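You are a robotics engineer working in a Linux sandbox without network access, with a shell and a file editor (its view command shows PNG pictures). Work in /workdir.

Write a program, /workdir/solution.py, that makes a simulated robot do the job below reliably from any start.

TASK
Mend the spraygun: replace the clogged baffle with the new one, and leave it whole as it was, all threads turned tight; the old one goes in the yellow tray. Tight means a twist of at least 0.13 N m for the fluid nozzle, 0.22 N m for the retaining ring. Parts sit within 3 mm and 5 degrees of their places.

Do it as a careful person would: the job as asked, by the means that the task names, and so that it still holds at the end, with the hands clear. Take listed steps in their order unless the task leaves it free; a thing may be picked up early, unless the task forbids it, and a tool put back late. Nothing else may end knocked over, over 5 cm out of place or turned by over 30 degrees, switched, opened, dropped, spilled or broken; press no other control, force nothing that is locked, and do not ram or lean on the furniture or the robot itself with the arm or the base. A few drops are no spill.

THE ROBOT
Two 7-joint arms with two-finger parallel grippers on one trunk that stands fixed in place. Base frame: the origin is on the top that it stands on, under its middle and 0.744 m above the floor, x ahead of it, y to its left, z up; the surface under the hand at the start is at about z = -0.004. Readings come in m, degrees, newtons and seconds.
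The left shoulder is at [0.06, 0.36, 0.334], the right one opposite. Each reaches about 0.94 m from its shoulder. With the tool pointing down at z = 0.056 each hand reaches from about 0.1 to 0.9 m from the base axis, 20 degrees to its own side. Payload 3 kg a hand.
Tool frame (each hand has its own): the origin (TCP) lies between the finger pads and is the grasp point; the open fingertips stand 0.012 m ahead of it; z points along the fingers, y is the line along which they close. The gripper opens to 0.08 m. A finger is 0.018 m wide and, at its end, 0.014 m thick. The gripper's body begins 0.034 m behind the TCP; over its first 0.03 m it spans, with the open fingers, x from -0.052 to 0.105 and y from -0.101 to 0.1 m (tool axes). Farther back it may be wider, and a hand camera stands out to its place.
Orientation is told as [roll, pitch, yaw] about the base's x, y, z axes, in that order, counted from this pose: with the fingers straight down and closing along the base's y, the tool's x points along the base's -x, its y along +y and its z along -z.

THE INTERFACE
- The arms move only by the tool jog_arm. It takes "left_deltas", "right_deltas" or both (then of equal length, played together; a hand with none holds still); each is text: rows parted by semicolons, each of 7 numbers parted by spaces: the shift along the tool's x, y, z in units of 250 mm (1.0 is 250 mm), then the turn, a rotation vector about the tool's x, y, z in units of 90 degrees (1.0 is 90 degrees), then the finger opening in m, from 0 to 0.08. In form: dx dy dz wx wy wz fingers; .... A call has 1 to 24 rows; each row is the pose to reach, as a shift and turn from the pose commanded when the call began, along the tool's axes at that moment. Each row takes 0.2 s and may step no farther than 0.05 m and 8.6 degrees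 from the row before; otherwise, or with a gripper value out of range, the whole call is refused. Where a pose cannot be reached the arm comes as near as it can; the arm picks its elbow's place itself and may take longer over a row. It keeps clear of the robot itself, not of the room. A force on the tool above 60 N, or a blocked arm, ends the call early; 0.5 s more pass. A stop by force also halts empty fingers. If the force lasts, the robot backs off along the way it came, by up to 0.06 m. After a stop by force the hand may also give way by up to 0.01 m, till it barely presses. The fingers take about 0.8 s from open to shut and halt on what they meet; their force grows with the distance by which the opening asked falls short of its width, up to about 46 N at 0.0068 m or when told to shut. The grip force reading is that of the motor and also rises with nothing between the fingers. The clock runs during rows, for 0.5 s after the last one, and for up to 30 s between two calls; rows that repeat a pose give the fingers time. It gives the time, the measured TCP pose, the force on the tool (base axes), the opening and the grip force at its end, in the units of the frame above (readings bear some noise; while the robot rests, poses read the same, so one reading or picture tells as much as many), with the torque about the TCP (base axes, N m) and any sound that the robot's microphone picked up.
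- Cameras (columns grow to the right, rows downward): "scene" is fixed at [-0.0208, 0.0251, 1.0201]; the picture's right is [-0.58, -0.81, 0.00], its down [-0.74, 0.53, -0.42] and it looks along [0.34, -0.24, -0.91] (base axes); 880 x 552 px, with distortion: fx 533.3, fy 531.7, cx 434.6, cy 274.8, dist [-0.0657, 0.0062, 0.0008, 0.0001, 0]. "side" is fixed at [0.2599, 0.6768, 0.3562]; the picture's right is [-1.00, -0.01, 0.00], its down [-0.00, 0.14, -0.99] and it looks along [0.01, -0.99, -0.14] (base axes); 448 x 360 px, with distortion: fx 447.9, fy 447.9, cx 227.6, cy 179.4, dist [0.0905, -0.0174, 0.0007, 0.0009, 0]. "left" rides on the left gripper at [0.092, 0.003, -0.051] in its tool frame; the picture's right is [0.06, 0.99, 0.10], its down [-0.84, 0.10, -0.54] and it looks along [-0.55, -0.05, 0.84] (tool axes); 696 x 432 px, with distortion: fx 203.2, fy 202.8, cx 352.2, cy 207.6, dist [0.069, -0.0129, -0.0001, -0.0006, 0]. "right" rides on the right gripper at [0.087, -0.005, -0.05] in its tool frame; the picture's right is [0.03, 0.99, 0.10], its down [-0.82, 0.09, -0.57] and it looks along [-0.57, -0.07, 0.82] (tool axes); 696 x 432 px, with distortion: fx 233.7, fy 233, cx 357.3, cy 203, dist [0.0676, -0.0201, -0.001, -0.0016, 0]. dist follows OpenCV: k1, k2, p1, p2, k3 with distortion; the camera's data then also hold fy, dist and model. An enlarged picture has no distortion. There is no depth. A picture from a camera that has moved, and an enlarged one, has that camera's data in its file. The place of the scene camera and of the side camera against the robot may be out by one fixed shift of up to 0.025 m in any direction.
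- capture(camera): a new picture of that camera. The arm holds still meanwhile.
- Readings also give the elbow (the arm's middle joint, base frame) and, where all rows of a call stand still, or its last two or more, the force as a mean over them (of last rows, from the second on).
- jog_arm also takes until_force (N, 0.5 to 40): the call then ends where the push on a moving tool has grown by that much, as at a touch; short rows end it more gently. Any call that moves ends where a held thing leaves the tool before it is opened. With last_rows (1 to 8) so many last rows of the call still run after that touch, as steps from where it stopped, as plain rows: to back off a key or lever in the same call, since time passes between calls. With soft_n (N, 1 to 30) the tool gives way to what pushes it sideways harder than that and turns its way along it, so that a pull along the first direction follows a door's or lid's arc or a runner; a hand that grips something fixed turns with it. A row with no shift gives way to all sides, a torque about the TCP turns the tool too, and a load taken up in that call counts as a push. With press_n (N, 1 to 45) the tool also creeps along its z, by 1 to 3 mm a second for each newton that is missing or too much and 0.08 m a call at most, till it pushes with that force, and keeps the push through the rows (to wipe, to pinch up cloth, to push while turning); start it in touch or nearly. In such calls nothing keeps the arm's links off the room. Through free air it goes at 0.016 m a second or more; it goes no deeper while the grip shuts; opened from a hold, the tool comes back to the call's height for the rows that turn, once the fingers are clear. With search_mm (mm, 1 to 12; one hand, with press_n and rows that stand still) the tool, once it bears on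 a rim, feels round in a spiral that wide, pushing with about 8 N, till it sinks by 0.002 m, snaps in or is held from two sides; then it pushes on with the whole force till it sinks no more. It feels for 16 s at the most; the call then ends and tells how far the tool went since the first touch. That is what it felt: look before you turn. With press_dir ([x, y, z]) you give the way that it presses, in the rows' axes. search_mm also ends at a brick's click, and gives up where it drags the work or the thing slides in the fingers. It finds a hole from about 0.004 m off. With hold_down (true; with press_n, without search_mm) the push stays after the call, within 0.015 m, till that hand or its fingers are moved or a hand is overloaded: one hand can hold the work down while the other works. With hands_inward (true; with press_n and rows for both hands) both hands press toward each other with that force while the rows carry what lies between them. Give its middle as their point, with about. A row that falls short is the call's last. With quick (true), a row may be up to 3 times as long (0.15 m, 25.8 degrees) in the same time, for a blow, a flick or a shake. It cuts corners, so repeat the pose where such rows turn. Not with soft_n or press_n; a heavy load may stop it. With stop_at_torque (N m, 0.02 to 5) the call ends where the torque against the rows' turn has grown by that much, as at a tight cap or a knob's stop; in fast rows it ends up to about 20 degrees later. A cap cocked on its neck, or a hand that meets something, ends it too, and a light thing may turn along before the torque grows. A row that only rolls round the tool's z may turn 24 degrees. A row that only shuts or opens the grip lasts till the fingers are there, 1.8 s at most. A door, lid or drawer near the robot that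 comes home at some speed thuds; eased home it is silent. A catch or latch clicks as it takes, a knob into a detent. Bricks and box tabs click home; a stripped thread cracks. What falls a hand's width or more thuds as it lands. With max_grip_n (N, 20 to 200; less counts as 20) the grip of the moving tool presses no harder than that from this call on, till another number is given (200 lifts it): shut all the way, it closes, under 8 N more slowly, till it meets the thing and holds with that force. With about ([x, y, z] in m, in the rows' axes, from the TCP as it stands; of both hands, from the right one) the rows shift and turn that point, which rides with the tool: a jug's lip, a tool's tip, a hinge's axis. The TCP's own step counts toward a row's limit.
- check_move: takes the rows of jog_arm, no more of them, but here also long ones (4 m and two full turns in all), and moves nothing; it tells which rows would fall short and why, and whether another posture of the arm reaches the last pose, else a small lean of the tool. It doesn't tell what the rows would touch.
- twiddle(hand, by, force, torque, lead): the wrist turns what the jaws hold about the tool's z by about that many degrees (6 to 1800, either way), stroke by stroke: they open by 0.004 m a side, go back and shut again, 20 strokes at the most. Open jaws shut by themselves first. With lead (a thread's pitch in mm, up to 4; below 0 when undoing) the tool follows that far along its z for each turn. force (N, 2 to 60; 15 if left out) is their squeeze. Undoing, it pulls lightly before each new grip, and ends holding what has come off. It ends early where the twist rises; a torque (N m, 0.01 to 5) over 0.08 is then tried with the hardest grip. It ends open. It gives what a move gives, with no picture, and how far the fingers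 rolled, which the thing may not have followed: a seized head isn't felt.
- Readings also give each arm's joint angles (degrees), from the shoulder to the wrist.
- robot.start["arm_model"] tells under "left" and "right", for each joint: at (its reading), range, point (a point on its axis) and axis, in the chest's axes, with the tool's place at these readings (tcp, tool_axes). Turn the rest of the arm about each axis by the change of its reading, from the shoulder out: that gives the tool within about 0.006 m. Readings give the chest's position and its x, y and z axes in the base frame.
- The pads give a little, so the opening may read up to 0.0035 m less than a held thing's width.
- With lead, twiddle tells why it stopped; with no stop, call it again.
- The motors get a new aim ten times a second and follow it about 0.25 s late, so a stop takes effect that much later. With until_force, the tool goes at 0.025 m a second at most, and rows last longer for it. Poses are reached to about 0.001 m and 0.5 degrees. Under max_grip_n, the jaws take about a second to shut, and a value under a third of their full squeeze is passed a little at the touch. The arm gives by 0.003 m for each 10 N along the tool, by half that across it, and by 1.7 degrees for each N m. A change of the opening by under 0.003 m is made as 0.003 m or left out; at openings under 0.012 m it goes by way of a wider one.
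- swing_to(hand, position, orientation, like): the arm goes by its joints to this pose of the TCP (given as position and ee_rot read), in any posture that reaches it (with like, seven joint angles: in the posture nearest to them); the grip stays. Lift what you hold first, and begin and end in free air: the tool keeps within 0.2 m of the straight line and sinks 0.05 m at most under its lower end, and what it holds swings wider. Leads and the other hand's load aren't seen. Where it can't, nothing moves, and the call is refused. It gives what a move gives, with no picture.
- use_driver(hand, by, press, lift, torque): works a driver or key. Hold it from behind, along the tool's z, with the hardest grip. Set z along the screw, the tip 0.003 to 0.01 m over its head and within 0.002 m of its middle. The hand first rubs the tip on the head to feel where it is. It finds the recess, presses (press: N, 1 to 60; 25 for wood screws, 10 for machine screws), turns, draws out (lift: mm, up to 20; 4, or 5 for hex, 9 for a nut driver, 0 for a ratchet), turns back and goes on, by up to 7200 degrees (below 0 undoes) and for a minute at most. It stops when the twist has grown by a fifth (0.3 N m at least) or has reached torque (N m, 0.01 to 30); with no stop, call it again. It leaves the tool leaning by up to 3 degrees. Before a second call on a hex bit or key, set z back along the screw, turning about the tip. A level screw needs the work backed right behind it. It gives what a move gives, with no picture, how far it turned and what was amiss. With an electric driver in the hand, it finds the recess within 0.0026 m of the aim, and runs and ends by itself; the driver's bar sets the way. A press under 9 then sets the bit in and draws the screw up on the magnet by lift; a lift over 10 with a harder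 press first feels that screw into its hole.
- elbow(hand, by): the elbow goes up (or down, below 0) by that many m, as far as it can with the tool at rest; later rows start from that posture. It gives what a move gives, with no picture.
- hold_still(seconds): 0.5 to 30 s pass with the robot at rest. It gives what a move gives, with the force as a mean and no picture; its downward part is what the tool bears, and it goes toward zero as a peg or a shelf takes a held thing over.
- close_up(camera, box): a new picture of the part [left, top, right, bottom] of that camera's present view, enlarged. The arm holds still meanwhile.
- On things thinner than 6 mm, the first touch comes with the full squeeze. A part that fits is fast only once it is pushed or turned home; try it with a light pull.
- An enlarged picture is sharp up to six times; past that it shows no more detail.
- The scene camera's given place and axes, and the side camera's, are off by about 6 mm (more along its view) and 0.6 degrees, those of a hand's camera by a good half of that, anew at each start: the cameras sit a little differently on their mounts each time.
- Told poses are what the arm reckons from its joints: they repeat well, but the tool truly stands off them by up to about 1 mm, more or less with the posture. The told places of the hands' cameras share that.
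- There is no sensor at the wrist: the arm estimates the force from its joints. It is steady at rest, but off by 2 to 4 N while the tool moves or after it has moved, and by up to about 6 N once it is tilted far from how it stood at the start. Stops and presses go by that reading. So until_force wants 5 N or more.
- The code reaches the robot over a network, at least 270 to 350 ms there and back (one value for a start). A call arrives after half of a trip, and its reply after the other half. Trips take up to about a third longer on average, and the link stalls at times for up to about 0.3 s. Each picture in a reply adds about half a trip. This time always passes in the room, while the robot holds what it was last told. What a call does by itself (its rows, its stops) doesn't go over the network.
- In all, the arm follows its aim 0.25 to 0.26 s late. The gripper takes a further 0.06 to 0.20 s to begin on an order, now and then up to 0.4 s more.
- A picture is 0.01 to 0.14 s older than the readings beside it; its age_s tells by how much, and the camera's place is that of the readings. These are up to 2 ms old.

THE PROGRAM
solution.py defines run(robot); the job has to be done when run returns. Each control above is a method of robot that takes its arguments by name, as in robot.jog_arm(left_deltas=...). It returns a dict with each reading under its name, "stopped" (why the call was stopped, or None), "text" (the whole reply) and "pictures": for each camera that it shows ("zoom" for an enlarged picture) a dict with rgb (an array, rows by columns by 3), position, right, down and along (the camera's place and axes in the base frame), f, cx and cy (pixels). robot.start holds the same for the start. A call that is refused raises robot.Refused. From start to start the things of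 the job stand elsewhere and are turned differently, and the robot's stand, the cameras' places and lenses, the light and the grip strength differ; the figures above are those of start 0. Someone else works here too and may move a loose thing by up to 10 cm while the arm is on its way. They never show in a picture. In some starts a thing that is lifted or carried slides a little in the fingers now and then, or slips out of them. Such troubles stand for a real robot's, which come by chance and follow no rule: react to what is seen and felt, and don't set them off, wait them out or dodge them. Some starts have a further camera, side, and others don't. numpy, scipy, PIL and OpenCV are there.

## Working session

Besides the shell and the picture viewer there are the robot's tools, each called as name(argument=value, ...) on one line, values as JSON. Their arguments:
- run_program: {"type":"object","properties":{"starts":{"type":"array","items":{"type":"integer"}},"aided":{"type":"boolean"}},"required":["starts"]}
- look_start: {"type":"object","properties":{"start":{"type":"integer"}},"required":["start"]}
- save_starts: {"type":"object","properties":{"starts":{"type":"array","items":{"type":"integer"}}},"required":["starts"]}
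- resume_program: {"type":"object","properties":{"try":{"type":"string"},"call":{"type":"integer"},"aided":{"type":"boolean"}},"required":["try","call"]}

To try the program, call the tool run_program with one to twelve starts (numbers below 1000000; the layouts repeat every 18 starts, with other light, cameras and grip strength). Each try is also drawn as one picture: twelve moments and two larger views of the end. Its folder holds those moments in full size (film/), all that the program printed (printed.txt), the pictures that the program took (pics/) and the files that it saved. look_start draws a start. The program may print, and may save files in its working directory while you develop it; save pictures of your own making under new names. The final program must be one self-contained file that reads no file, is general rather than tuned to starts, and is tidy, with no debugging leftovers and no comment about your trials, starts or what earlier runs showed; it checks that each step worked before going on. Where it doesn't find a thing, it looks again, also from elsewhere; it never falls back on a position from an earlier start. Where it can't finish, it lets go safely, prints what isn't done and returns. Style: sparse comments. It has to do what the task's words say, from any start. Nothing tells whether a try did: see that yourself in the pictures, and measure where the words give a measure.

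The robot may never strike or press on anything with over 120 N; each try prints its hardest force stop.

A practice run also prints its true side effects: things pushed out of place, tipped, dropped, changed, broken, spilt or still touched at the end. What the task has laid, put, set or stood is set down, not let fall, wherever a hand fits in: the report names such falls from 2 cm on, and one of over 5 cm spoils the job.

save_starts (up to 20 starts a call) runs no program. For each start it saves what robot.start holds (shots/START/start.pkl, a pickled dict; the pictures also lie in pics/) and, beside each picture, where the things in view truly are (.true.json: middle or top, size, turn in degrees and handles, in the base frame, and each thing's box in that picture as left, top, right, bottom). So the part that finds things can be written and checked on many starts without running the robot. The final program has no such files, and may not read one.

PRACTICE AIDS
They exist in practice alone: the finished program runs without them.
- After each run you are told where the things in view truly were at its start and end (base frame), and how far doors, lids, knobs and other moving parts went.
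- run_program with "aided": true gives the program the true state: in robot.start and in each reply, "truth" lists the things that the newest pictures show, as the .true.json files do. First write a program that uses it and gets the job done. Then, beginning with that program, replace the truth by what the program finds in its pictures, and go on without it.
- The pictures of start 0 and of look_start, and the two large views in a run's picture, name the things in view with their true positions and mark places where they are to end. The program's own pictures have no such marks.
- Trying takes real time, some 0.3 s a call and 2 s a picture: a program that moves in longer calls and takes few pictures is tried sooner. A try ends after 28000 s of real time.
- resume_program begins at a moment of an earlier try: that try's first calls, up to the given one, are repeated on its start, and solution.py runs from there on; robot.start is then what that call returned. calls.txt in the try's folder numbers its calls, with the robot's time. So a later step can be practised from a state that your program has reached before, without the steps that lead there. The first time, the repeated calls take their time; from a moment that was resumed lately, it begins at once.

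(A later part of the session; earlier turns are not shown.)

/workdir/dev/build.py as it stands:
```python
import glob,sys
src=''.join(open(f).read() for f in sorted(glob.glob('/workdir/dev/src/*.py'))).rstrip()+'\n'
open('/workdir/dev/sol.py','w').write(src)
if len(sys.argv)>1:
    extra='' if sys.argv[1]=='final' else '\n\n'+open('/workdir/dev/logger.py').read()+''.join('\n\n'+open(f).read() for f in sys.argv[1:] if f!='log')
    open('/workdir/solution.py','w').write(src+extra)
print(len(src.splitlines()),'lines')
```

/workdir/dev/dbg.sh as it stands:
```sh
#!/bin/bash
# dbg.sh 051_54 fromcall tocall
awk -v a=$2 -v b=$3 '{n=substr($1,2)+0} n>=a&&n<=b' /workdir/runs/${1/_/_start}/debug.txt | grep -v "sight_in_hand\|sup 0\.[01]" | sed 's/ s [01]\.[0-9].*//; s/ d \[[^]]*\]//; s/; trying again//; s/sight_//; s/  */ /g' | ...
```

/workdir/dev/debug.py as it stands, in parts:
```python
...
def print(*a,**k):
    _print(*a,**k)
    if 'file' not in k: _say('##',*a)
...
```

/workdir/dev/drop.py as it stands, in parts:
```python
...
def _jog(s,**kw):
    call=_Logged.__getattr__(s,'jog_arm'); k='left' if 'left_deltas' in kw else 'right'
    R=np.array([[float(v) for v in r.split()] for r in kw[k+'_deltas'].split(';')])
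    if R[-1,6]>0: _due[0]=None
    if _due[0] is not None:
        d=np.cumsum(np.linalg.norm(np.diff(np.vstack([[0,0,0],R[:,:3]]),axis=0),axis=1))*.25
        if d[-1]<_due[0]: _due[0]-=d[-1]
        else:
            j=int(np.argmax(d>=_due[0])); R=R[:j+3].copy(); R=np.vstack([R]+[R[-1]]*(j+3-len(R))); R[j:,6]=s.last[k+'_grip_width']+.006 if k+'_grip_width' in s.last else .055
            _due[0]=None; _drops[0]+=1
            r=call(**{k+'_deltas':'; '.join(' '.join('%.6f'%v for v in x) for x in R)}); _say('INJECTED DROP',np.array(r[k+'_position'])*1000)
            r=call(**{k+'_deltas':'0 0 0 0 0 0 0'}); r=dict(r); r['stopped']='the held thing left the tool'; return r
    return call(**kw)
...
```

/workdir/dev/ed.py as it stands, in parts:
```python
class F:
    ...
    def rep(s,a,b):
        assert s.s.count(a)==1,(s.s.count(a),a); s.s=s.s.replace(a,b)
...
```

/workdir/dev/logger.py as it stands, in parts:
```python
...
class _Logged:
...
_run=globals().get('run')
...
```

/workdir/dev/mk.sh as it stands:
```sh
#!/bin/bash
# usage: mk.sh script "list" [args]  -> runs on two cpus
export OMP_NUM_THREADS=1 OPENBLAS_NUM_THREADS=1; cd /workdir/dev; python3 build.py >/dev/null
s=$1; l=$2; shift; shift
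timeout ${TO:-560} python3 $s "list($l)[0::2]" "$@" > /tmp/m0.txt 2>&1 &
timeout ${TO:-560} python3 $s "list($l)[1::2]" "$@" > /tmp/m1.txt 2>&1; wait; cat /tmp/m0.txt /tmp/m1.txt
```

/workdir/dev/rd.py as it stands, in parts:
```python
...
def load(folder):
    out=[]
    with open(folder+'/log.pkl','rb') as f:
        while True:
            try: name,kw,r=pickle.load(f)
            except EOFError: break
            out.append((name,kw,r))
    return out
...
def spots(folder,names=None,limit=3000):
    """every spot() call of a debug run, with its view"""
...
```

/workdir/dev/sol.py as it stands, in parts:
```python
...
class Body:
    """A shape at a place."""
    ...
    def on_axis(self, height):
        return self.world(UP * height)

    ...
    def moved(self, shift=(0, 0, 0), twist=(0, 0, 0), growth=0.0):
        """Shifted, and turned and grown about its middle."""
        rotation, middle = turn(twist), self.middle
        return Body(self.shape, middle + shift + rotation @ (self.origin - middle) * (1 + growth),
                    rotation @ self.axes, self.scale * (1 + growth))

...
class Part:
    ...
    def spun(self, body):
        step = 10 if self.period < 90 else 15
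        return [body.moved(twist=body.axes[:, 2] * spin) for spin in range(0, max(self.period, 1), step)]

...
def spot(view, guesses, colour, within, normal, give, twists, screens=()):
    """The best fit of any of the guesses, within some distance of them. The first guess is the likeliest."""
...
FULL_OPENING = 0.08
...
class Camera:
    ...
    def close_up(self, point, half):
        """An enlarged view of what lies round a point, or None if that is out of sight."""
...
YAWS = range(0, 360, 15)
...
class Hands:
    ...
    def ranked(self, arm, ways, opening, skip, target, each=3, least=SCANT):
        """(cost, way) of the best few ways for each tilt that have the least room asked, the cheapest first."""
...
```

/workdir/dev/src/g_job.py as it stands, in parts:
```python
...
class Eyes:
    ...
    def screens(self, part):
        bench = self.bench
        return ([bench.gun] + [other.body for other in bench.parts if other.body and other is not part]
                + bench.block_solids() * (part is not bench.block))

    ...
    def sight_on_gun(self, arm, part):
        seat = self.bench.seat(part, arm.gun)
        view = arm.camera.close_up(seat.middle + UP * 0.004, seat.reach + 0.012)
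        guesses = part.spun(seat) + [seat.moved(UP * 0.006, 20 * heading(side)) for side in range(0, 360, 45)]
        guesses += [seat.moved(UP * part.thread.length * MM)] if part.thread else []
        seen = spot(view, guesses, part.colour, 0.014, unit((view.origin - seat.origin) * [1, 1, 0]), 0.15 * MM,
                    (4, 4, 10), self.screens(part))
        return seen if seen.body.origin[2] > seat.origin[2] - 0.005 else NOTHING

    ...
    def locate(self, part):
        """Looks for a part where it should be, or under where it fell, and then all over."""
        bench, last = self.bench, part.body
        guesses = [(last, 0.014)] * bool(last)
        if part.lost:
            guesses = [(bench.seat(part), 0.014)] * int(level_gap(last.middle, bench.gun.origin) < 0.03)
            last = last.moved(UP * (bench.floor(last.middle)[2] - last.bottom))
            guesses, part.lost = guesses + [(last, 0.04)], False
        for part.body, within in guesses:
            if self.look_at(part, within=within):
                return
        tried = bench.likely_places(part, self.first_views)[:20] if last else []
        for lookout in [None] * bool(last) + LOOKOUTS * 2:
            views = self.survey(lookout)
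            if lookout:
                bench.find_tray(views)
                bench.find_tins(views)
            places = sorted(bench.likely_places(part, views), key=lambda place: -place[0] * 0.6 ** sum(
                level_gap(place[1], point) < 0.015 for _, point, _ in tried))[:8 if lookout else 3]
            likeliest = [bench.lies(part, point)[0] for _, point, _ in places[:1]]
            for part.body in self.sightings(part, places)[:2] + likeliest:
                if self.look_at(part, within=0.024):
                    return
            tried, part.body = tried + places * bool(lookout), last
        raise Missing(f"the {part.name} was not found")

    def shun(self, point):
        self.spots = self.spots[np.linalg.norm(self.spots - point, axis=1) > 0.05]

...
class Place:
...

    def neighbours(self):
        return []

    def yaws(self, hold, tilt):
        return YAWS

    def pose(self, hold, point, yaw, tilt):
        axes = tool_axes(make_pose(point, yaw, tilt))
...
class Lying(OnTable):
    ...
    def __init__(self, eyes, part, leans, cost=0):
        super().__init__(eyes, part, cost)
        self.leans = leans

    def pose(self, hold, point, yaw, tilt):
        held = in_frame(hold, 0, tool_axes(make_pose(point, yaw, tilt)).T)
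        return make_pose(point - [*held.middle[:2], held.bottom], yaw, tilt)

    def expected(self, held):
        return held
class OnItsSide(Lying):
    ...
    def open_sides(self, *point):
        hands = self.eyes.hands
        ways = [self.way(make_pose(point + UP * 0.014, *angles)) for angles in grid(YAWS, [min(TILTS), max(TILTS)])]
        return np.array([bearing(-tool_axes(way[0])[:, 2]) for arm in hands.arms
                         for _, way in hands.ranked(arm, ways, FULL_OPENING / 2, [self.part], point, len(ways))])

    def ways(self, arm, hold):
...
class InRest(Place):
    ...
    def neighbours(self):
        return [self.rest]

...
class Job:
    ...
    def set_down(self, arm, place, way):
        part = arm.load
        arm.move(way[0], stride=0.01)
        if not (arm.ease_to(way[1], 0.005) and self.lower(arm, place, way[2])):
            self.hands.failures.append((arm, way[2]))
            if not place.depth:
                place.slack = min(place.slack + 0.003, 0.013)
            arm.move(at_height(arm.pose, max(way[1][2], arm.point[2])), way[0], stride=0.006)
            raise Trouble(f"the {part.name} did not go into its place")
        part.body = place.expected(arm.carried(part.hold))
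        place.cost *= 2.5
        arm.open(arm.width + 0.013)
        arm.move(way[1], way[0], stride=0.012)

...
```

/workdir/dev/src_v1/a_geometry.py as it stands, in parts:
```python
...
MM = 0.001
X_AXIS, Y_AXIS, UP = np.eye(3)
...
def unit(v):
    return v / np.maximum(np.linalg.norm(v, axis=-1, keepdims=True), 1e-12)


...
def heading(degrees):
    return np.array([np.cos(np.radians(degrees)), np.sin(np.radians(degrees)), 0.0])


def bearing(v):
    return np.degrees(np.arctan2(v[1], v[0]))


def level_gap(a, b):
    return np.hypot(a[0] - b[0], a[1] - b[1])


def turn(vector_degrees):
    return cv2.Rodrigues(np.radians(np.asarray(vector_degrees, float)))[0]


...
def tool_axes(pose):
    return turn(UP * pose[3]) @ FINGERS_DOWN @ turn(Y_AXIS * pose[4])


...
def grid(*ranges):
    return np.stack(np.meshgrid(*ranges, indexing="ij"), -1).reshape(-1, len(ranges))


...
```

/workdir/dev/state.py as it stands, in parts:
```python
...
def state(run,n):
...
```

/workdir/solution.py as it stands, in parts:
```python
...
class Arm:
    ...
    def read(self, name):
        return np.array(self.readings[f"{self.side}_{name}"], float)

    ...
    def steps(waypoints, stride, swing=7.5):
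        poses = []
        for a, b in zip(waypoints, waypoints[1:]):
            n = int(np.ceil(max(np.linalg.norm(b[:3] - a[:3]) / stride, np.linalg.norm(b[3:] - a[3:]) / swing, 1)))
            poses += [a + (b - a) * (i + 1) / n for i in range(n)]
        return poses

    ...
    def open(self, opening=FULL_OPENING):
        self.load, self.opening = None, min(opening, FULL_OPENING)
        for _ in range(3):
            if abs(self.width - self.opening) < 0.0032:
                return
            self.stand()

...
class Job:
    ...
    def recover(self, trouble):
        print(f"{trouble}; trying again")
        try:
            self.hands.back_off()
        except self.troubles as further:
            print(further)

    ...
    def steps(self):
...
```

```bash
cd /workdir/dev; ./dbg.sh 052_83 0 2000 | cut -c1-170 | tail -42
```

```text
[302] loose baffle sup 0.77 o [572.4 32.2 -8. ] lean 1.3 yaw 21.0
[305] reach_for new baffle left 5 0.0 [572.1 33. 7.5 -75. -10. ] [-11. 40.3 40. 118.6 -37.9 27.1 -20.8]
[306] loose baffle sup 0.72 o [572.5 32.6 -7.9] lean 1.1 yaw 21.0
[311] shut left w 26.9 24.1 [572.2 33.1 7.2]
[313] look_in_hand => o [ 2.1 0.1 14.6] lean -10.2
[315] carry OnGun 13 [ 378.2 -164.3 159.9 -120. -10.2]
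[316] look_in_hand => o [ 2.1 0.1 14.6] lean -10.3
[320] feel left TOUCH [ 0.4 -0.5 4.9] [-1. 0.3 1.4]
[320] lower OnGun True off [ 0.4 -0.5 -0.9] [ 378.2 -164.2 159.8 -120. -10.3]
[323] on_gun baffle sup 0.75 o [ 378.5 -165. 144.4] lean 1.1 yaw 103.5
[323] ## done: fit the new baffle
[326] loose nozzle sup 0.43 o [400.9 -2.7 3.5] lean 93.7 yaw -38.1
[326] fetch fluid nozzle t 2.3
[326] ## no good grip was found on the fluid nozzle
[327] loose nozzle sup 0.44 o [400.9 -2.6 3.5] lean 93.7 yaw -38.4
[327] fetch fluid nozzle t 2.2
[327] ## no good grip was found on the fluid nozzle
[328] loose nozzle sup 0.44 o [400.9 -2.6 3.6] lean 93.7 yaw -38.1
[328] fetch fluid nozzle t 2.5
[328] ## no good grip was found on the fluid nozzle
[329] loose nozzle sup 0.43 o [400.9 -2.6 3.6] lean 93.7 yaw -38.5
[329] fetch fluid nozzle t 2.5
[329] ## no good grip was found on the fluid nozzle
[330] loose nozzle sup 0.43 o [400.9 -2.5 3.7] lean 93.7 yaw -38.2
[330] fetch fluid nozzle t 2.5
[330] ## no good grip was found on the fluid nozzle
[331] loose nozzle sup 0.43 o [400.9 -2.5 3.7] lean 93.7 yaw -38.2
[331] fetch fluid nozzle t 2.6
[331] ## no good grip was found on the fluid nozzle
[332] loose nozzle sup 0.44 o [400.9 -2.5 3.8] lean 93.7 yaw -38.0
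[332] fetch fluid nozzle t 2.7
[332] ## no good grip was found on the fluid nozzle
[333] loose nozzle sup 0.44 o [400.9 -2.5 3.8] lean 93.7 yaw -38.2
[333] fetch fluid nozzle t 2.7
[333] ## no good grip was found on the fluid nozzle
[334] loose nozzle sup 0.43 o [400.8 -2.8 3.2] lean 94.2 yaw -35.6
[334] fetch fluid nozzle t 2.8
[334] ## no good grip was found on the fluid nozzle
[335] loose nozzle sup 0.43 o [400.8 -2.8 3.2] lean 93.9 yaw -37.6
[335] ## stopped: the fluid nozzle could not be brought to its place
[335] ## not done: fit and tighten the fluid nozzle; fit the air cap; fit and tighten the retaining ring; see that the clogged baf
[338] cpu 261.234473119
```

```bash
cd /workdir/dev; cat ed.py; python3 - <<'E'
from ed import F
with F('g') as f:
    f.rep('''        seat = self.bench.seat(part, arm.gun)
        view = arm.camera.close_up(seat.middle + UP * 0.004, seat.reach + 0.012)
        guesses = part.spun(seat) + [seat.moved(UP * 0.006, 20 * heading(side)) for side in range(0, 360, 45)]
        guesses += [seat.moved(UP * part.thread.length * MM)] if part.thread else []
        seen = spot(view, guesses, part.colour, 0.014, unit((view.origin - seat.origin) * [1, 1, 0]), 0.15 * MM,
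                    (4, 4, 10), self.screens(part))
''','''        """A part may also sit askew, and the air cap can hang on the nozzle's tip."""
        seat = self.bench.seat(part, arm.gun)
        view = arm.camera.close_up(seat.middle + UP * 0.004, seat.reach + 0.012)
        guesses = part.spun(seat) + [seat.moved(UP * 0.006, 20 * heading(side)) for side in range(0, 360, 45)]
        guesses += [seat.moved(UP * part.thread.length * MM)] if part.thread else []
        if part is self.bench.cap and part.fallen:
            guesses += [Body(part.shape, seat.on_axis(6), turn(40 * heading(side)) @ turn(UP * spin), seat.scale)
                        for side, spin in grid(range(0, 360, 30), range(0, 180, 45))]
        seen = spot(view, guesses, part.colour, 0.014, unit((view.origin - seat.origin) * [1, 1, 0]), 0.15 * MM,
                    (4, 4, 10), self.screens(part))
''')
    f.rep("int(level_gap(last.middle, bench.gun.origin) < 0.03)","int(level_gap(last.middle, bench.gun.origin) < 0.06)")
    f.rep('''    def neighbours(self):
        return []

''','''    def neighbours(self):
        return []

    def mark_used(self):
        self.cost *= 2.5

''')
    f.rep("        place.cost *= 2.5\n","        place.mark_used()\n")
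    f.rep('''        self.leans = leans

    def pose(''','''        self.leans = leans

    def mark_used(self):
        super().mark_used()
        self.eyes.shun(self.part.body.middle)

    def pose(''')
    f.rep('''        return np.array([bearing(-tool_axes(way[0])[:, 2]) for arm in hands.arms
                         for _, way in hands.ranked(arm, ways, FULL_OPENING / 2, [self.part], point, len(ways))])
''','''        sides = {round(bearing(-tool_axes(way[0])[:, 2])) % 360 for arm in hands.arms
                 for _, way in hands.ranked(arm, ways, FULL_OPENING / 2, [self.part], point, len(ways))}
        return np.array([side for side in sides if sides & {(side - YAWS.step) % 360, (side + YAWS.step) % 360}])
''')
E
python3 build.py; grep -n "def shun" -A3 src/g_job.py; grep -n "def on_axis" -A3 src/*.py; grep -n "def of\b" -A14 src/a_geometry.py; cat replay.py | head -40
```

```text
class F:
    def __init__(s,n):
        import glob; s.p=glob.glob('/workdir/dev/src/%s_*.py'%n)[0]; s.s=open(s.p).read()
    def __enter__(s): return s
    def __exit__(s,t,*a):
        if t is None: open(s.p,'w').write(s.s)
    def rep(s,a,b):
        assert s.s.count(a)==1,(s.s.count(a),a); s.s=s.s.replace(a,b)
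    def sub(s,a,b,new):
        assert s.s.count(a)==1,(s.s.count(a),a); i=s.s.index(a); j=s.s.index(b,i+1); s.s=s.s[:i]+new+s.s[j:]
2390 lines
235:    def shun(self, point):
236-        self.spots = self.spots[np.linalg.norm(self.spots - point, axis=1) > 0.05]
237-
238-    def find_tray(self):
src/b_shapes.py:105:    def on_axis(self, height):
src/b_shapes.py-106-        return self.world(UP * height)
src/b_shapes.py-107-
src/b_shapes.py-108-    @property
102:    def of(cls, pic):
103-        axes = Rotation.from_matrix(np.column_stack([pic["right"], pic["down"], pic["along"]])).as_matrix()
104-        dist = np.array(pic["dist"], float) if pic.get("dist") is not None else None
105-        return cls(np.asarray(pic["rgb"]), np.array(pic["position"], float), axes,
106-                   (pic["f"], pic.get("fy", pic["f"])), (pic["cx"], pic["cy"]), dist)
107-
108-    def placed(self, origin, axes):
109-        return View(self.rgb, origin, axes, self.focal, self.centre, self.dist, self.grey)
110-
111-    @property
112-    def size(self):
113-        return np.array(self.rgb.shape[1::-1])
114-
115-    def project(self, points):
116-        local = (np.asarray(points) - self.origin) @ self.axes
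"""Replays a logged run with its own solution.py and dumps the inputs of the vision calls to data/RUN.pkl"""
import sys,types,copy,io; sys.path.insert(0,'/workdir/dev')
from rd import *
SH=['NECK_SHAPE','BAFFLE_SHAPE','NOZZLE_SHAPE','CAP_SHAPE','RING_SHAPE','BLOCK_SHAPE']
class Done(BaseException): pass
class Replay:
    class Refused(Exception): pass
    def __init__(s,folder): s.f=open(folder+'/log.pkl','rb'); s.start=dec(pickle.load(s.f)[2]); s.n=0; s.truth={}
    def __getattr__(s,name):
        def call(**kw):
            while True:
                try: n,k,r=pickle.load(s.f)
                except EOFError: raise Done
                if n!='note': break
            s.n+=1
            if n!=name: print('diverged at',s.n,n,name); raise Done
            if n=='jog_arm':
                at=s.f.tell()
                try: n2,k2,r2=pickle.load(s.f)
                except EOFError: k2={}
                if any(isinstance(v,str) and v=='0 0 0 0 0 0 0' for v in k2.values()): s.n+=1; r=dict(r2,stopped='the held thing left the tool')
                else: s.f.seek(at)
            if s.n>int(sys.argv[3]) if len(sys.argv)>3 else 0: raise Done
            if isinstance(r,str): raise s.Refused(r)
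            s.truth.update({t['name']:t for t in r.get('truth') or []})
            return dec(r)
        return call
def dump(folder):
    m=types.ModuleType('sol'); sys.modules['sol']=m
    exec(open(folder+'/solution.py').read().split('import pickle as _pickle')[0],m.__dict__); m.print=lambda *a:None
    R=Replay(folder); out=open('/workdir/data/'+folder.split('/')[-1]+'.pkl','wb'); ids={id(getattr(m,k)):k for k in SH}
    class P(pickle.Pickler):
        def persistent_id(s,o):
            if isinstance(o,np.ndarray) and o.dtype==np.uint8 and o.ndim==3: return cv2.imencode('.png',o)[1].tobytes()
            return ids.get(id(o))
    J=m.Job(R); ids[id(J.bench.head.shape)]='head'; m.Job=lambda r:J
    spot=m.spot
    def sp(*a):
        r=spot(*a); fr=sys._getframe(1); part=fr.f_locals.get('part')
        P(out).dump(dict(kind='spot',n=R.n,who=fr.f_code.co_name,part=part and part.name,args=a,support=r.support,body=r.body,prior=part and (part.body or part.hold),truth=dict(R.truth))); return r
```

```bash
cd /workdir/dev; ls; grep -ln "resume\|base64" *.py; sed -n 128,136p ../runs/052_start75/calls.txt
```

```text
__pycache__
build.py
cal1.py
cal2.py
calls.py
checks.py
collect1.py
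collect2.py
collect3.py
curve.py
dbg.sh
debug.py
drop.py
ed.py
firm.py
gauge.py
ikfit.py
joints.py
lib.py
logger.py
looks.py
mk.sh
mock.py
mont.py
pr.sh
probe.py
probe2.py
rd.py
replay.py
selffit.py
shapefit.py
showspot.py
slips.py
sol.py
src
src_v1
src_v10
src_v2
src_v3
src_v4
src_v5
src_v6
src_v7
src_v8
src_v9
state.py
stuck.py
stuck.txt
t_absent.py
t_dragsim.py
t_drop.py
t_escape.py
t_escape2.py
t_feat.py
t_grasp.py
t_hand.py
t_hand2.py
t_loose.py
t_move.py
t_noz.py
t_places.py
t_push.py
t_rake.py
t_rake2.py
t_survey.py
truths.pkl
tw.py
tw2.py
yaw.py
128 319.2 s check_move
129 320.7 s jog_arm
130 322.3 s jog_arm
131 323.7 s jog_arm
132 326.1 s jog_arm
133 326.6 s check_move
134 329.2 s jog_arm
135 329.5 s close_up
136 334.9 s capture
```

```bash
cd /workdir/dev; python3 - <<'E'
from ed import F
with F('g') as f:
    f.rep('''        self.spots = self.spots[np.linalg.norm(self.spots - point, axis=1) > 0.05]
''','''        apart = np.linalg.norm(self.spots - point, axis=1)
        self.spots = self.spots[apart >= min(0.05, apart.max())]
''')
E
cat logger.py | head -40; cat build.py; cat > mkresume.py <<'E'
"""mkresume.py 052_75 130 3 : builds a debug solution.py that goes on from that call with the replayed state, at step 3"""
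import sys,os,base64,zlib
os.system('python3 build.py >/dev/null')
run,n,step=sys.argv[1],int(sys.argv[2]),int(sys.argv[3])
from state import state
state(run,n)
blob=base64.b64encode(zlib.compress(open('/tmp/state_%s_%d.pkl'%(run,n),'rb').read()))
open('/tmp/resume_part.py','w').write('''
_BLOB=%r
def run(robot):
    import io,base64,zlib,pickle
    _R[0]=_Logged(robot); G=globals()
    class U(pickle.Unpickler):
        def find_class(s,m,k): return G[k] if m=='sol' else super().find_class(m,k)
        def persistent_load(s,k): return _R[0] if k=='robot' else robot.Refused if k=='refused' else G[k]
    job=U(io.BytesIO(zlib.decompress(base64.b64decode(_BLOB)))).load(); steps=job.steps()[%d:]
    job.steps=lambda:steps; job.recover('resumed'); J=G['Job']; G['Job']=lambda r:job
    _run(_R[0])
'''%(blob,step))
os.system('python3 build.py /workdir/dev/debug.py /tmp/resume_part.py'); print(len(blob))
E
python3 mkresume.py 052_75 130 3; ls -la ../solution.py
```

```text
import pickle as _pickle, traceback as _tb
_CAP=800
class _Logged:
    def __init__(s,robot):
        s._r=robot; s.start=robot.start; s.Refused=robot.Refused; s.n=0; s.f=open('log.pkl','wb'); s._put('start',{},robot.start)
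    def _put(s,name,kw,r):
        if isinstance(r,dict):
            r=dict(r); r['pictures']={c:{**p,'rgb':cv2.imencode('.png',p['rgb'])[1]} for c,p in r.get('pictures',{}).items()}
        _pickle.dump((name,kw,r),s.f); s.f.flush()
    def note(s,tag,**kw): s._put('note',kw,tag)
    def __getattr__(s,name):
        def call(**kw):
            s.n+=1
            if s.n>_CAP or __import__('time').process_time()>600: raise RuntimeError('debug cap')
            try: r=getattr(s._r,name)(**kw)
            except s.Refused as e:
                s._put(name,kw,'REFUSED '+str(e)); print('REFUSED',name,e); raise
            s._put(name,kw,r); s.last=r; return r
        return call
_run=globals().get('run')
def run(robot):
    _run(_Logged(robot))
import glob,sys
src=''.join(open(f).read() for f in sorted(glob.glob('/workdir/dev/src/*.py'))).rstrip()+'\n'
open('/workdir/dev/sol.py','w').write(src)
if len(sys.argv)>1:
    extra='' if sys.argv[1]=='final' else '\n\n'+open('/workdir/dev/logger.py').read()+''.join('\n\n'+open(f).read() for f in sys.argv[1:] if f!='log')
    open('/workdir/solution.py','w').write(src+extra)
print(len(src.splitlines()),'lines')
2391 lines
5678372
-rw-r--r-- 1 agent agent 5801271 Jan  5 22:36 ../solution.py
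```

resume_program(try="052_start75", call=130, aided=true)

```text
start 75: the program ran to its end; ended at 1250 s after 297 calls; force stops 0; side effects: none; picture: runs/053_start75/film.png
truly, at the start (base frame, m): baffle middle [0.077, -0.154, 0.003], turned 100.0 degrees; air cap middle [0.258, 0.016, 0.162], turned -92.0 degrees; retaining ring middle [0.258, 0.016, 0.141], turned -92.0 degrees; yellow tray top [0.257, -0.326, 0.002], turned -85.0 degrees; leaflet middle [0.534, -0.023, 0.121], turned -106.0 degrees
truly, at the end (base frame, m): baffle middle [0.258, 0.016, 0.141], turned 109.0 degrees; air cap middle [0.258, 0.015, 0.162], turned -92.0 degrees; retaining ring middle [0.258, 0.016, 0.141], turned 106.0 degrees; clogged baffle middle [0.27, -0.327, 0.007], turned -32.0 degrees; yellow tray top [0.257, -0.326, 0.002], turned -85.0 degrees
resumed; trying again
done: take the air cap off
done: take the fluid nozzle out
done: put the clogged baffle in the tray
done: fit the new baffle
done: fit and tighten the fluid nozzle
done: fit the air cap
the fingers did not close on the retaining ring; trying again
done: fit and tighten the retaining ring
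done: see that the clogged baffle is in the tray
```

```bash
cd /workdir/dev; ./dbg.sh 053_75 0 22 | cut -c1-170; ./dbg.sh 053_75 0 2000 | cut -c1-170 | grep -B6 -A10 "did not close"
```

```text
[0] ## resumed
[3] on_gun cap sup 0.65 o [260.3 17.3 157.5] lean 38.8 yaw 94.4
[6] reach_for air cap left 19 0.0 [ 270.9 20.3 172.9 -164.1 -18. ] [ 70.4 -14.2 -18.6 148.3 15.2 52.9 -121.4] t 15.8
[7] on_gun cap sup 0.68 o [258. 15.6 153.5] lean 38.2 yaw 93.9
[12] shut left w 24.5 37.8 [268.5 18.7 169.7]
[14] look_in_hand => o [-5.1 -0. 17. ] lean 19.3 t 1.1
[17] carry OnTable 20 [374.2 67.3 15.7 -45. 19.3]
[19] look_in_hand => o [-4.9 0.4 16.8] lean 19.0 t 1.0
[213] on_gun cap sup 0.69 o [257.6 16.1 147.4] lean 0.1 yaw 87.6
[213] ## done: fit the air cap
[216] loose ring sup 0.59 o [406.2 275.2 -1.2] lean 0.6 yaw -2.0
[219] reach_for retaining ring left 0 0.0 [406.3 275. 22. -60. 0. ] [ 75.6 4.6 -57.9 163.3 15.5 15. -57.3]
[220] loose ring sup 0.59 o [406. 275.2 -1.3] lean 0.6 yaw -2.0
[227] shut left w 0.0 29.0 [406.4 274.9 22. ]
[227] ## the fingers did not close on the retaining ring
[234] loose ring sup 0.62 o [455.4 260. -1.5] lean 0.7 yaw -1.0
[235] loose ring sup 0.62 o [455.4 260.1 -1.5] lean 0.8 yaw -1.0
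[238] reach_for retaining ring left 3 0.0 [455.5 259.9 21.8 -15. 0. ] [ 76.1 16. -54.8 152.2 36.2 22.6 -27. ]
[239] loose ring sup 0.59 o [455.8 259.7 -1.4] lean 0.5 yaw -1.8
[245] shut left w 38.5 37.9 [455.9 260. 21.3]
[247] look_in_hand => o [ 0. 0. 22.7] lean -0.7
[249] carry OnGun 0 [ 257.8 16. 157.7 -105. -0.7]
[250] look_in_hand => o [ 0. 0.4 22.8] lean -0.5
[254] feel left TOUCH [ 0.3 -0.3 4.4] [-0.4 1.3 1.7]
[254] lower OnGun True off [ 0.3 -0.3 -1.4] [ 257.4 16.1 157.8 -105. -0.5]
```

```bash
cd /workdir/dev; grep -h -B3 "did not close" ../runs/05*/debug.txt | grep -v "^--" | cut -c1-150 | tail -24; echo; for f in ../runs/05[0-3]*/debug.txt; do s=$(grep -m1 "measure_head" $f | grep -oE "[01]\.[0-9]+\)" | tr -d ')'); grep -A4 "reach_for retaining" $f | grep "shut" | awk -v s=$s '{printf "%.1f ", $5-38.5*s}'; done
```

```text
[216] reach_for new baffle left 46 0.0 [ 163.7 -258.3   13.3 -105.   -26. ] [ 28.3  46.1  42.3 120.6 -71.2  10.1  20.2] t 2.8
[217] sight_loose baffle sup 0.65 o [ 163.1 -259.8   -3.2] d [-0.2 -0.2  0.4] lean 0.7 yaw 8.8 s 1.116 rng 0.15 n 27 t 0.6
[223] shut left w 0.0 0.0 [ 163.6 -258.3   13.1]
[223] ## the fingers did not close on the new baffle; trying again
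[422] reach_for retaining ring left 0 0.0 [ 362.9 -214.9   22.1 -105.     0. ] [ 93.   42.9 -33.8 102.5  32.8  44.7 -62.9]
[423] sight_loose ring sup 0.60 o [ 362.9 -215.1   -1.8] d [ 0.1 -0.2  0.6] lean 0.7 yaw -2.0 s 1.066 rng 0.15 n 26 t 0.8
[430] shut left w 0.0 12.8 [ 362.9 -214.5   21.9]
[430] ## the fingers did not close on the retaining ring; trying again
[219] reach_for retaining ring left 0 0.0 [406.3 275.   22.  -60.    0. ] [ 75.6   4.6 -57.9 163.3  15.5  15.  -57.3]
[220] sight_loose ring sup 0.59 o [406.  275.2  -1.3] d [-0.2  0.1  0.8] lean 0.6 yaw -2.0 s 1.018 rng 0.15 n 26 t 0.6
[227] shut left w 0.0 29.0 [406.4 274.9  22. ]
[227] ## the fingers did not close on the retaining ring; trying again

-0.5 0.0 -0.6 -1.0 0.2 39.1 -0.2 -0.8 -0.2 -0.6 40.3 -0.9 0.3 -0.5 -0.8 0.1 -0.3 0.0 -0.6 -0.0 0.1 -0.5 0.1 39.2 -41.0 -0.1 0.0 38.5 awk: fatal: cannot open file `{printf "%.1f ", $5-38.5*s}' for reading: No such file or directory
awk: fatal: cannot open file `{printf "%.1f ", $5-38.5*s}' for reading: No such file or directory
awk: fatal: cannot open file `{printf "%.1f ", $5-38.5*s}' for reading: No such file or directory
awk: fatal: cannot open file `{printf "%.1f ", $5-38.5*s}' for reading: No such file or directory
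awk: fatal: cannot open file `{printf "%.1f ", $5-38.5*s}' for reading: No such file or directory
awk: fatal: cannot open file `{printf "%.1f ", $5-38.5*s}' for reading: No such file or directory
awk: fatal: cannot open file `{printf "%.1f ", $5-38.5*s}' for reading: No such file or directory
awk: fatal: cannot open file `{printf "%.1f ", $5-38.5*s}' for reading: No such file or directory
```

```bash
cd /workdir/dev; sed -i 's/j=int(np.argmax(d>=_due\[0\]));/j=min(21,int(np.argmax(d>=_due[0])));/' drop.py; ./mk.sh mock.py "range(18)" | grep -v LIMIT | cut -c1-40; python3 build.py final; awk 'length>120' ../solution.py | wc -l; grep -nE "open\(|pickle|debug|truth|print" ../solution.py | grep -v "arm.open\|def open" ; python3 -m pyflakes ../solution.py 2>&1 | head; rm -rf src_v11; cp -r src src_v11
```

```text
0 OK calls 248 40 fails 0 cpu 9  rin:l(-
2 OK calls 247 40 fails 0 cpu 11  rin:l(
4 OK calls 255 42 fails 0 cpu 10  rin:l(
6 OK calls 293 49 fails 0 cpu 28  rin:l(
8 OK calls 254 42 fails 0 cpu 12  rin:l(
10 OK calls 285 46 fails 0 cpu 16  rin:r
12 OK calls 275 45 fails 0 cpu 54  rin:l
14 OK calls 258 42 fails 0 cpu 25  rin:r
16 OK calls 249 40 fails 0 cpu 18  rin:l
1 OK calls 267 43 fails 0 cpu 12  rin:l(
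3 OK calls 247 40 fails 0 cpu 24  rin:l(
5 OK calls 305 54 fails 0 cpu 35  rin:r(
7 OK calls 252 40 fails 0 cpu 24  rin:l(
9 OK calls 260 43 fails 0 cpu 25  rin:r(
11 OK calls 270 45 fails 0 cpu 10  rin:l
13 OK calls 268 43 fails 0 cpu 17  rin:l
15 OK calls 265 43 fails 0 cpu 18  rin:l
17 OK calls 256 44 fails 0 cpu 9  rin:l(
2391 lines
0
2257:        print(f"{trouble}; trying again")
2261:            print(further)
2387:            print(f"done: {steps.pop(0)[0]}")
2389:        print(f"stopped: {trouble}")
2390:        print("not done: " + "; ".join(name for name, _ in steps))
python3.13: No module named pyflakes
```

run_program(starts=[224,225,226,227,228,229,230,231,232,233,234,235])

```text
start 224: the program ran to its end; ended at 1102 s after 367 calls; force stops 0; side effects: none; picture: runs/054_start224/film.png
truly, at the start (base frame, m): baffle middle [0.289, -0.394, -0.002], turned -169.0 degrees; air cap middle [0.291, -0.095, 0.17], turned -90.0 degrees; retaining ring middle [0.291, -0.095, 0.147], turned -90.0 degrees; yellow tray top [0.114, -0.161, -0.004], turned 5.0 degrees; leaflet middle [0.477, -0.216, 0.123], turned -84.0 degrees
truly, at the end (base frame, m): baffle middle [0.291, -0.094, 0.147], turned -24.0 degrees; air cap middle [0.291, -0.095, 0.17], turned -89.0 degrees; retaining ring middle [0.291, -0.095, 0.147], turned 79.0 degrees; clogged baffle middle [0.12, -0.16, 0.002], turned -61.0 degrees; yellow tray top [0.114, -0.161, -0.004], turned 5.0 degrees
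done: find the gun
done: find the new baffle
done: take the retaining ring off
done: take the air cap off
done: take the fluid nozzle out
done: put the clogged baffle in the tray
done: fit the new baffle
done: fit and tighten the fluid nozzle
done: fit the air cap
done: fit and tighten the retaining ring
done: see that the clogged baffle is in the tray

start 225: the program ran to its end; ended at 1116 s after 379 calls; force stops 0; side effects: none; picture: runs/054_start225/film.png
truly, at the start (base frame, m): baffle middle [0.133, -0.043, -0.005], turned -151.0 degrees; air cap middle [0.199, 0.091, 0.155], turned -91.0 degrees; retaining ring middle [0.199, 0.091, 0.134], turned -91.0 degrees; yellow tray top [0.077, -0.167, -0.006], turned 23.0 degrees; leaflet middle [0.393, -0.173, 0.117], turned -84.0 degrees; cleaner tin middle [0.541, 0.517, 0.055], turned -99.0 degrees
truly, at the end (base frame, m): baffle middle [0.2, 0.091, 0.135], turned -163.0 degrees; air cap middle [0.2, 0.091, 0.155], turned -91.0 degrees; retaining ring middle [0.199, 0.091, 0.134], turned -126.0 degrees; clogged baffle middle [0.079, -0.169, -0.001], turned -31.0 degrees; yellow tray top [0.077, -0.167, -0.006], turned 23.0 degrees
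done: find the gun
done: find the new baffle
done: take the retaining ring off
done: take the air cap off
done: take the fluid nozzle out
done: put the clogged baffle in the tray
done: fit the new baffle
done: fit and tighten the fluid nozzle
done: fit the air cap
done: fit and tighten the retaining ring
done: see that the clogged baffle is in the tray

start 226: the program ran to its end; ended at 1412 s after 443 calls; force stops 0; side effects: none; picture: runs/054_start226/film.png
truly, at the start (base frame, m): baffle middle [0.179, -0.077, -0.002], turned -51.0 degrees; air cap middle [0.078, -0.092, 0.16], turned 85.0 degrees; retaining ring middle [0.078, -0.092, 0.138], turned 85.0 degrees; yellow tray top [0.184, 0.132, -0.004], turned -58.0 degrees
truly, at the end (base frame, m): baffle middle [0.079, -0.092, 0.139], turned -17.0 degrees; air cap middle [0.078, -0.092, 0.16], turned 86.0 degrees; retaining ring middle [0.078, -0.092, 0.138], turned -3.0 degrees; clogged baffle middle [0.188, 0.133, 0.002], turned 158.0 degrees; yellow tray top [0.184, 0.132, -0.004], turned -58.0 degrees
done: find the gun
done: find the new baffle
done: take the retaining ring off
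done: take the air cap off
the fluid nozzle did not go into its place; trying again
done: take the fluid nozzle out
done: put the clogged baffle in the tray
done: fit the new baffle
done: fit and tighten the fluid nozzle
done: fit the air cap
done: fit and tighten the retaining ring
done: see that the clogged baffle is in the tray

start 227: the program ran to its end; ended at 1058 s after 385 calls; force stops 0; side effects: none; picture: runs/054_start227/film.png
truly, at the start (base frame, m): baffle middle [0.406, 0.048, -0.003], turned -52.0 degrees; air cap middle [0.378, -0.164, 0.172], turned 92.0 degrees; retaining ring middle [0.378, -0.164, 0.149], turned 92.0 degrees; yellow tray top [0.481, 0.145, -0.004], turned 170.0 degrees
truly, at the end (base frame, m): baffle middle [0.379, -0.164, 0.149], turned 160.0 degrees; air cap middle [0.378, -0.164, 0.172], turned 92.0 degrees; fluid nozzle middle [0.378, -0.164, 0.161], turned 76.0 degrees; retaining ring middle [0.378, -0.164, 0.149], turned 147.0 degrees; clogged baffle middle [0.478, 0.148, 0.001], turned 122.0 degrees; yellow tray top [0.483, 0.145, -0.004], turned 170.0 degrees
done: find the gun
done: find the new baffle
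done: take the retaining ring off
done: take the air cap off
done: take the fluid nozzle out
done: put the clogged baffle in the tray
done: fit the new baffle
done: fit and tighten the fluid nozzle
done: fit the air cap
done: fit and tighten the retaining ring
done: see that the clogged baffle is in the tray

start 228: the program ran to its end; ended at 1177 s after 392 calls; force stops 0; side effects: none; picture: runs/054_start228/film.png
truly, at the start (base frame, m): baffle middle [0.31, -0.06, 0.003], turned -169.0 degrees; air cap middle [0.136, -0.025, 0.169], turned -50.0 degrees; retaining ring middle [0.136, -0.025, 0.147], turned -50.0 degrees; yellow tray top [0.038, -0.165, 0.001], turned -99.0 degrees; leaflet middle [0.412, 0.073, 0.137], turned -53.0 degrees
truly, at the end (base frame, m): baffle middle [0.136, -0.025, 0.147], turned 174.0 degrees; air cap middle [0.135, -0.025, 0.169], turned -51.0 degrees; retaining ring middle [0.136, -0.025, 0.147], turned -179.0 degrees; clogged baffle middle [0.036, -0.172, 0.007], turned 101.0 degrees; yellow tray top [0.038, -0.165, 0.001], turned -99.0 degrees
done: find the gun
done: find the new baffle
done: take the retaining ring off
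done: take the air cap off
done: take the fluid nozzle out
done: put the clogged baffle in the tray
done: fit the new baffle
done: fit and tighten the fluid nozzle
done: fit the air cap
done: fit and tighten the retaining ring
done: see that the clogged baffle is in the tray

start 229: the program ran to its end; ended at 1062 s after 365 calls; force stops 0; side effects: none; picture: runs/054_start229/film.png
truly, at the start (base frame, m): baffle middle [0.157, -0.221, 0.004], turned -143.0 degrees; air cap middle [0.117, -0.02, 0.179], turned -50.0 degrees; retaining ring middle [0.117, -0.02, 0.156], turned -50.0 degrees; yellow tray top [0.347, -0.317, 0.002], turned -42.0 degrees; leaflet middle [0.382, 0.1, 0.137], turned -44.0 degrees; yellow tray middle [0.347, -0.317, 0.01], turned -42.0 degrees
truly, at the end (base frame, m): baffle middle [0.117, -0.021, 0.156], turned -108.0 degrees; air cap middle [0.117, -0.02, 0.179], turned -50.0 degrees; retaining ring middle [0.117, -0.02, 0.156], turned -27.0 degrees; clogged baffle middle [0.348, -0.314, 0.008], turned -80.0 degrees; yellow tray top [0.347, -0.317, 0.002], turned -42.0 degrees
done: find the gun
done: find the new baffle
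done: take the retaining ring off
done: take the air cap off
done: take the fluid nozzle out
done: put the clogged baffle in the tray
done: fit the new baffle
done: fit and tighten the fluid nozzle
done: fit the air cap
done: fit and tighten the retaining ring
done: see that the clogged baffle is in the tray

start 230: the program ran to its end; ended at 1129 s after 375 calls; force stops 0; side effects: none; picture: runs/054_start230/film.png
truly, at the start (base frame, m): baffle middle [0.148, -0.007, -0.001], turned 147.0 degrees; air cap middle [0.256, 0.022, 0.177], turned -89.0 degrees; retaining ring middle [0.256, 0.022, 0.154], turned -89.0 degrees; yellow tray top [0.241, -0.318, -0.003], turned -81.0 degrees; leaflet middle [0.529, -0.019, 0.126], turned -103.0 degrees
truly, at the end (base frame, m): baffle middle [0.257, 0.022, 0.154], turned 83.0 degrees; air cap middle [0.256, 0.022, 0.177], turned -89.0 degrees; retaining ring middle [0.256, 0.022, 0.154], turned -41.0 degrees; clogged baffle middle [0.24, -0.323, 0.003], turned 77.0 degrees; yellow tray top [0.241, -0.319, -0.003], turned -81.0 degrees
done: find the gun
done: find the new baffle
done: take the retaining ring off
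done: take the air cap off
done: take the fluid nozzle out
done: put the clogged baffle in the tray
done: fit the new baffle
done: fit and tighten the fluid nozzle
done: fit the air cap
the fingers did not close on the retaining ring; trying again
done: fit and tighten the retaining ring
done: see that the clogged baffle is in the tray

start 231: the program ran to its end; ended at 1296 s after 455 calls; force stops 0; side effects: none; picture: runs/054_start231/film.png
truly, at the start (base frame, m): baffle middle [0.024, -0.121, 0.001], turned -161.0 degrees; air cap middle [0.167, 0.014, 0.174], turned -85.0 degrees; retaining ring middle [0.167, 0.014, 0.151], turned -85.0 degrees; yellow tray top [0.221, -0.288, -0.001], turned -59.0 degrees; leaflet middle [0.448, -0.145, 0.118], turned -76.0 degrees
truly, at the end (base frame, m): baffle middle [0.168, 0.014, 0.151], turned -99.0 degrees; air cap middle [0.168, 0.014, 0.174], turned -83.0 degrees; fluid nozzle middle [0.167, 0.014, 0.164], turned 160.0 degrees; retaining ring middle [0.167, 0.014, 0.151], turned 154.0 degrees; clogged baffle middle [0.221, -0.286, 0.004], turned -86.0 degrees; yellow tray top [0.221, -0.288, -0.001], turned -59.0 degrees
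done: find the gun
done: find the new baffle
done: take the retaining ring off
done: take the air cap off
done: take the fluid nozzle out
done: put the clogged baffle in the tray
the new baffle slipped out of the fingers; trying again
no good grip was found on the new baffle; trying again
no good grip was found on the new baffle; trying again
done: fit the new baffle
done: fit and tighten the fluid nozzle
done: fit the air cap
done: fit and tighten the retaining ring
done: see that the clogged baffle is in the tray

start 232: the program ran to its end; ended at 1095 s after 378 calls; force stops 8, the hardest at 110 N; side effects: none; picture: runs/054_start232/film.png
truly, at the start (base frame, m): baffle middle [0.178, -0.064, 0.0], turned -133.0 degrees; air cap middle [0.283, -0.008, 0.166], turned -93.0 degrees; retaining ring middle [0.283, -0.008, 0.144], turned -93.0 degrees; yellow tray top [0.22, -0.302, -0.001], turned -125.0 degrees; leaflet middle [0.505, -0.289, 0.117], turned -90.0 degrees
truly, at the end (base frame, m): baffle middle [0.283, -0.008, 0.144], turned 115.0 degrees; air cap middle [0.542, -0.111, 0.009], turned -137.0 degrees; fluid nozzle middle [0.283, -0.008, 0.156], turned -17.0 degrees; retaining ring middle [0.43, 0.044, 0.007], turned 146.0 degrees; clogged baffle middle [0.231, -0.286, 0.004], turned 87.0 degrees; yellow tray top [0.22, -0.302, -0.001], turned -125.0 degrees
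done: find the gun
done: find the new baffle
done: take the retaining ring off
the air cap did not go into its place; trying again
done: take the air cap off
the fluid nozzle slipped out of the fingers; trying again
done: take the fluid nozzle out
done: put the clogged baffle in the tray
done: fit the new baffle
done: fit and tighten the fluid nozzle
the air cap slipped out of the fingers; trying again
the right arm was stopped: stopped in row 10 (right hand): the force on the tool passed its limit at 73 N (the readings are from after the stop); the commanded pose is now the measured one; trying again
the right arm was stopped: stopped in row 6 (right hand): the force on the tool passed its limit at 72 N (the readings are from after the stop); the commanded pose is now the measured one; trying again
the right arm was stopped: stopped in row 6 (right hand): the force on the tool passed its limit at 73 N (the readings are from after the stop); the commanded pose is now the measured one; trying again
the right arm was stopped: stopped in row 6 (right hand): the force on the tool passed its limit at 89 N (the readings are from after the stop); the commanded pose is now the measured one; trying again
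the right arm was stopped: stopped in row 6 (right hand): the force on the tool passed its limit at 110 N (the readings are from after the stop); the commanded pose is now the measured one; trying again
the right arm was stopped: stopped in row 6 (right hand): the force on the tool passed its limit at 74 N (the readings are from after the stop); the commanded pose is now the measured one; trying again
the right arm was stopped: stopped in row 6 (right hand): the force on the tool passed its limit at 74 N (the readings are from after the stop); the commanded pose is now the measured one; trying again
the right arm was stopped: stopped in row 6 (right hand): the force on the tool passed its limit at 72 N (the readings are from after the stop); the commanded pose is now the measured one; trying again
stopped: the air cap could not be brought to its place
not done: fit the air cap; fit and tighten the retaining ring; see that the clogged baffle is in the tray

start 233: the program ran to its end; ended at 1072 s after 357 calls; force stops 0; side effects: none; picture: runs/054_start233/film.png
truly, at the start (base frame, m): baffle middle [0.174, -0.092, -0.001], turned 37.0 degrees; air cap middle [0.245, -0.012, 0.161], turned -87.0 degrees; retaining ring middle [0.245, -0.012, 0.14], turned -87.0 degrees; yellow tray top [0.305, -0.28, -0.003], turned -103.0 degrees; leaflet middle [0.544, -0.104, 0.118], turned -99.0 degrees
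truly, at the end (base frame, m): baffle middle [0.246, -0.012, 0.14], turned -58.0 degrees; air cap middle [0.246, -0.012, 0.161], turned -87.0 degrees; retaining ring middle [0.245, -0.012, 0.14], turned -47.0 degrees; clogged baffle middle [0.305, -0.278, 0.002], turned -86.0 degrees; yellow tray top [0.305, -0.28, -0.003], turned -103.0 degrees
done: find the gun
done: find the new baffle
done: take the retaining ring off
done: take the air cap off
done: take the fluid nozzle out
done: put the clogged baffle in the tray
done: fit the new baffle
done: fit and tighten the fluid nozzle
done: fit the air cap
done: fit and tighten the retaining ring
done: see that the clogged baffle is in the tray

start 234: the program ran to its end; ended at 1061 s after 374 calls; force stops 0; side effects: none; picture: runs/054_start234/film.png
truly, at the start (base frame, m): baffle middle [0.107, -0.232, 0.002], turned -63.0 degrees; air cap middle [0.299, 0.026, 0.159], turned -87.0 degrees; retaining ring middle [0.299, 0.026, 0.138], turned -87.0 degrees; yellow tray top [0.174, -0.162, 0.0], turned 98.0 degrees; leaflet middle [0.584, -0.147, 0.135], turned -100.0 degrees
truly, at the end (base frame, m): baffle middle [0.299, 0.026, 0.139], turned -62.0 degrees; air cap middle [0.299, 0.026, 0.159], turned -87.0 degrees; retaining ring middle [0.299, 0.026, 0.138], turned -86.0 degrees; clogged baffle middle [0.174, -0.166, 0.005], turned -117.0 degrees; yellow tray top [0.174, -0.162, 0.0], turned 98.0 degrees
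done: find the gun
done: find the new baffle
done: take the retaining ring off
done: take the air cap off
done: take the fluid nozzle out
done: put the clogged baffle in the tray
done: fit the new baffle
done: fit and tighten the fluid nozzle
done: fit the air cap
done: fit and tighten the retaining ring
done: see that the clogged baffle is in the tray

start 235: the program ran to its end; ended at 1157 s after 376 calls; force stops 0; side effects: none; picture: runs/054_start235/film.png
truly, at the start (base frame, m): baffle middle [0.157, -0.158, 0.006], turned 72.0 degrees; air cap middle [0.116, 0.044, 0.18], turned -51.0 degrees; retaining ring middle [0.116, 0.044, 0.156], turned -51.0 degrees; yellow tray top [0.305, -0.237, 0.004], turned -52.0 degrees; leaflet middle [0.497, 0.028, 0.134], turned -65.0 degrees; yellow tray middle [0.305, -0.237, 0.012], turned -52.0 degrees
truly, at the end (base frame, m): baffle middle [0.116, 0.044, 0.157], turned 26.0 degrees; air cap middle [0.116, 0.044, 0.18], turned -51.0 degrees; fluid nozzle middle [0.116, 0.044, 0.169], turned -76.0 degrees; retaining ring middle [0.116, 0.044, 0.156], turned -39.0 degrees; clogged baffle middle [0.306, -0.239, 0.009], turned -36.0 degrees; yellow tray top [0.305, -0.237, 0.004], turned -52.0 degrees; cleaner tin middle [0.127, 0.592, 0.067], turned 3.0 degrees
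done: find the gun
done: find the new baffle
done: take the retaining ring off
done: take the air cap off
done: take the fluid nozzle out
done: put the clogged baffle in the tray
done: fit the new baffle
done: fit and tighten the fluid nozzle
done: fit the air cap
done: fit and tighten the retaining ring
done: see that the clogged baffle is in the tray
```

```bash
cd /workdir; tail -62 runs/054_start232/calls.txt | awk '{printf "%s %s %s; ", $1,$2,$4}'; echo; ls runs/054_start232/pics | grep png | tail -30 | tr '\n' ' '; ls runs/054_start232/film
```

```text
317 892.2 jog_arm; 318 893.2 jog_arm; 319 896.0 jog_arm; 320 897.9 jog_arm; 321 900.2 jog_arm; 322 903.4 jog_arm; 323 903.8 close_up; 324 905.3 check_move; 325 907.4 jog_arm; 326 908.9 jog_arm; 327 911.3 jog_arm; 328 911.9 check_move; 329 915.3 jog_arm; 330 915.6 close_up; 331 922.0 capture; 332 922.6 capture; 333 923.1 capture; 334 924.8 close_up; 335 929.3 close_up; 336 944.8 jog_arm; 337 945.2 check_move; 338 950.8 jog_arm; 339 951.9 jog_arm; 340 955.0 swing_to; 341 958.6 swing_to; 342 959.0 check_move; 343 959.3 check_move; 344 965.0 jog_arm; 345 967.9 jog_arm; 346 968.3 close_up; 347 981.6 check_move; 348 982.0 check_move; 349 983.9 jog_arm; 350 984.3 close_up; 351 998.3 check_move; 352 998.6 check_move; 353 1000.5 jog_arm; 354 1000.9 close_up; 355 1013.8 check_move; 356 1014.2 check_move; 357 1016.1 jog_arm; 358 1016.4 close_up; 359 1029.2 check_move; 360 1029.5 check_move; 361 1031.5 jog_arm; 362 1031.8 close_up; 363 1044.8 check_move; 364 1045.2 check_move; 365 1047.0 jog_arm; 366 1047.4 close_up; 367 1060.7 check_move; 368 1061.0 check_move; 369 1062.9 jog_arm; 370 1063.3 close_up; 371 1076.7 check_move; 372 1077.1 check_move; 373 1079.0 jog_arm; 374 1079.3 close_up; 375 1083.3 check_move; 376 1089.0 jog_arm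; 377 1091.2 jog_arm; 378 1094.9 swing_to; 
245_zoom.png 250_zoom.png 254_zoom.png 262_zoom.png 265_zoom.png 272_zoom.png 275_zoom.png 281_zoom.png 288_zoom.png 291_zoom.png 299_zoom.png 302_zoom.png 346_zoom.png 349_zoom.png 354_zoom.png 361_zoom.png 368_zoom.png 369_scene.png 370_left.png 371_right.png 372_zoom.png 373_zoom.png 384_zoom.png 389_zoom.png 393_zoom.png 397_zoom.png 401_zoom.png 406_zoom.png 410_zoom.png 414_zoom.png 00_0s.png
01_20s.png
02_41s.png
03_91s.png
04_120s.png
05_137s.png
06_240s.png
07_338s.png
08_489s.png
09_689s.png
10_885s.png
11_1095s.png
```

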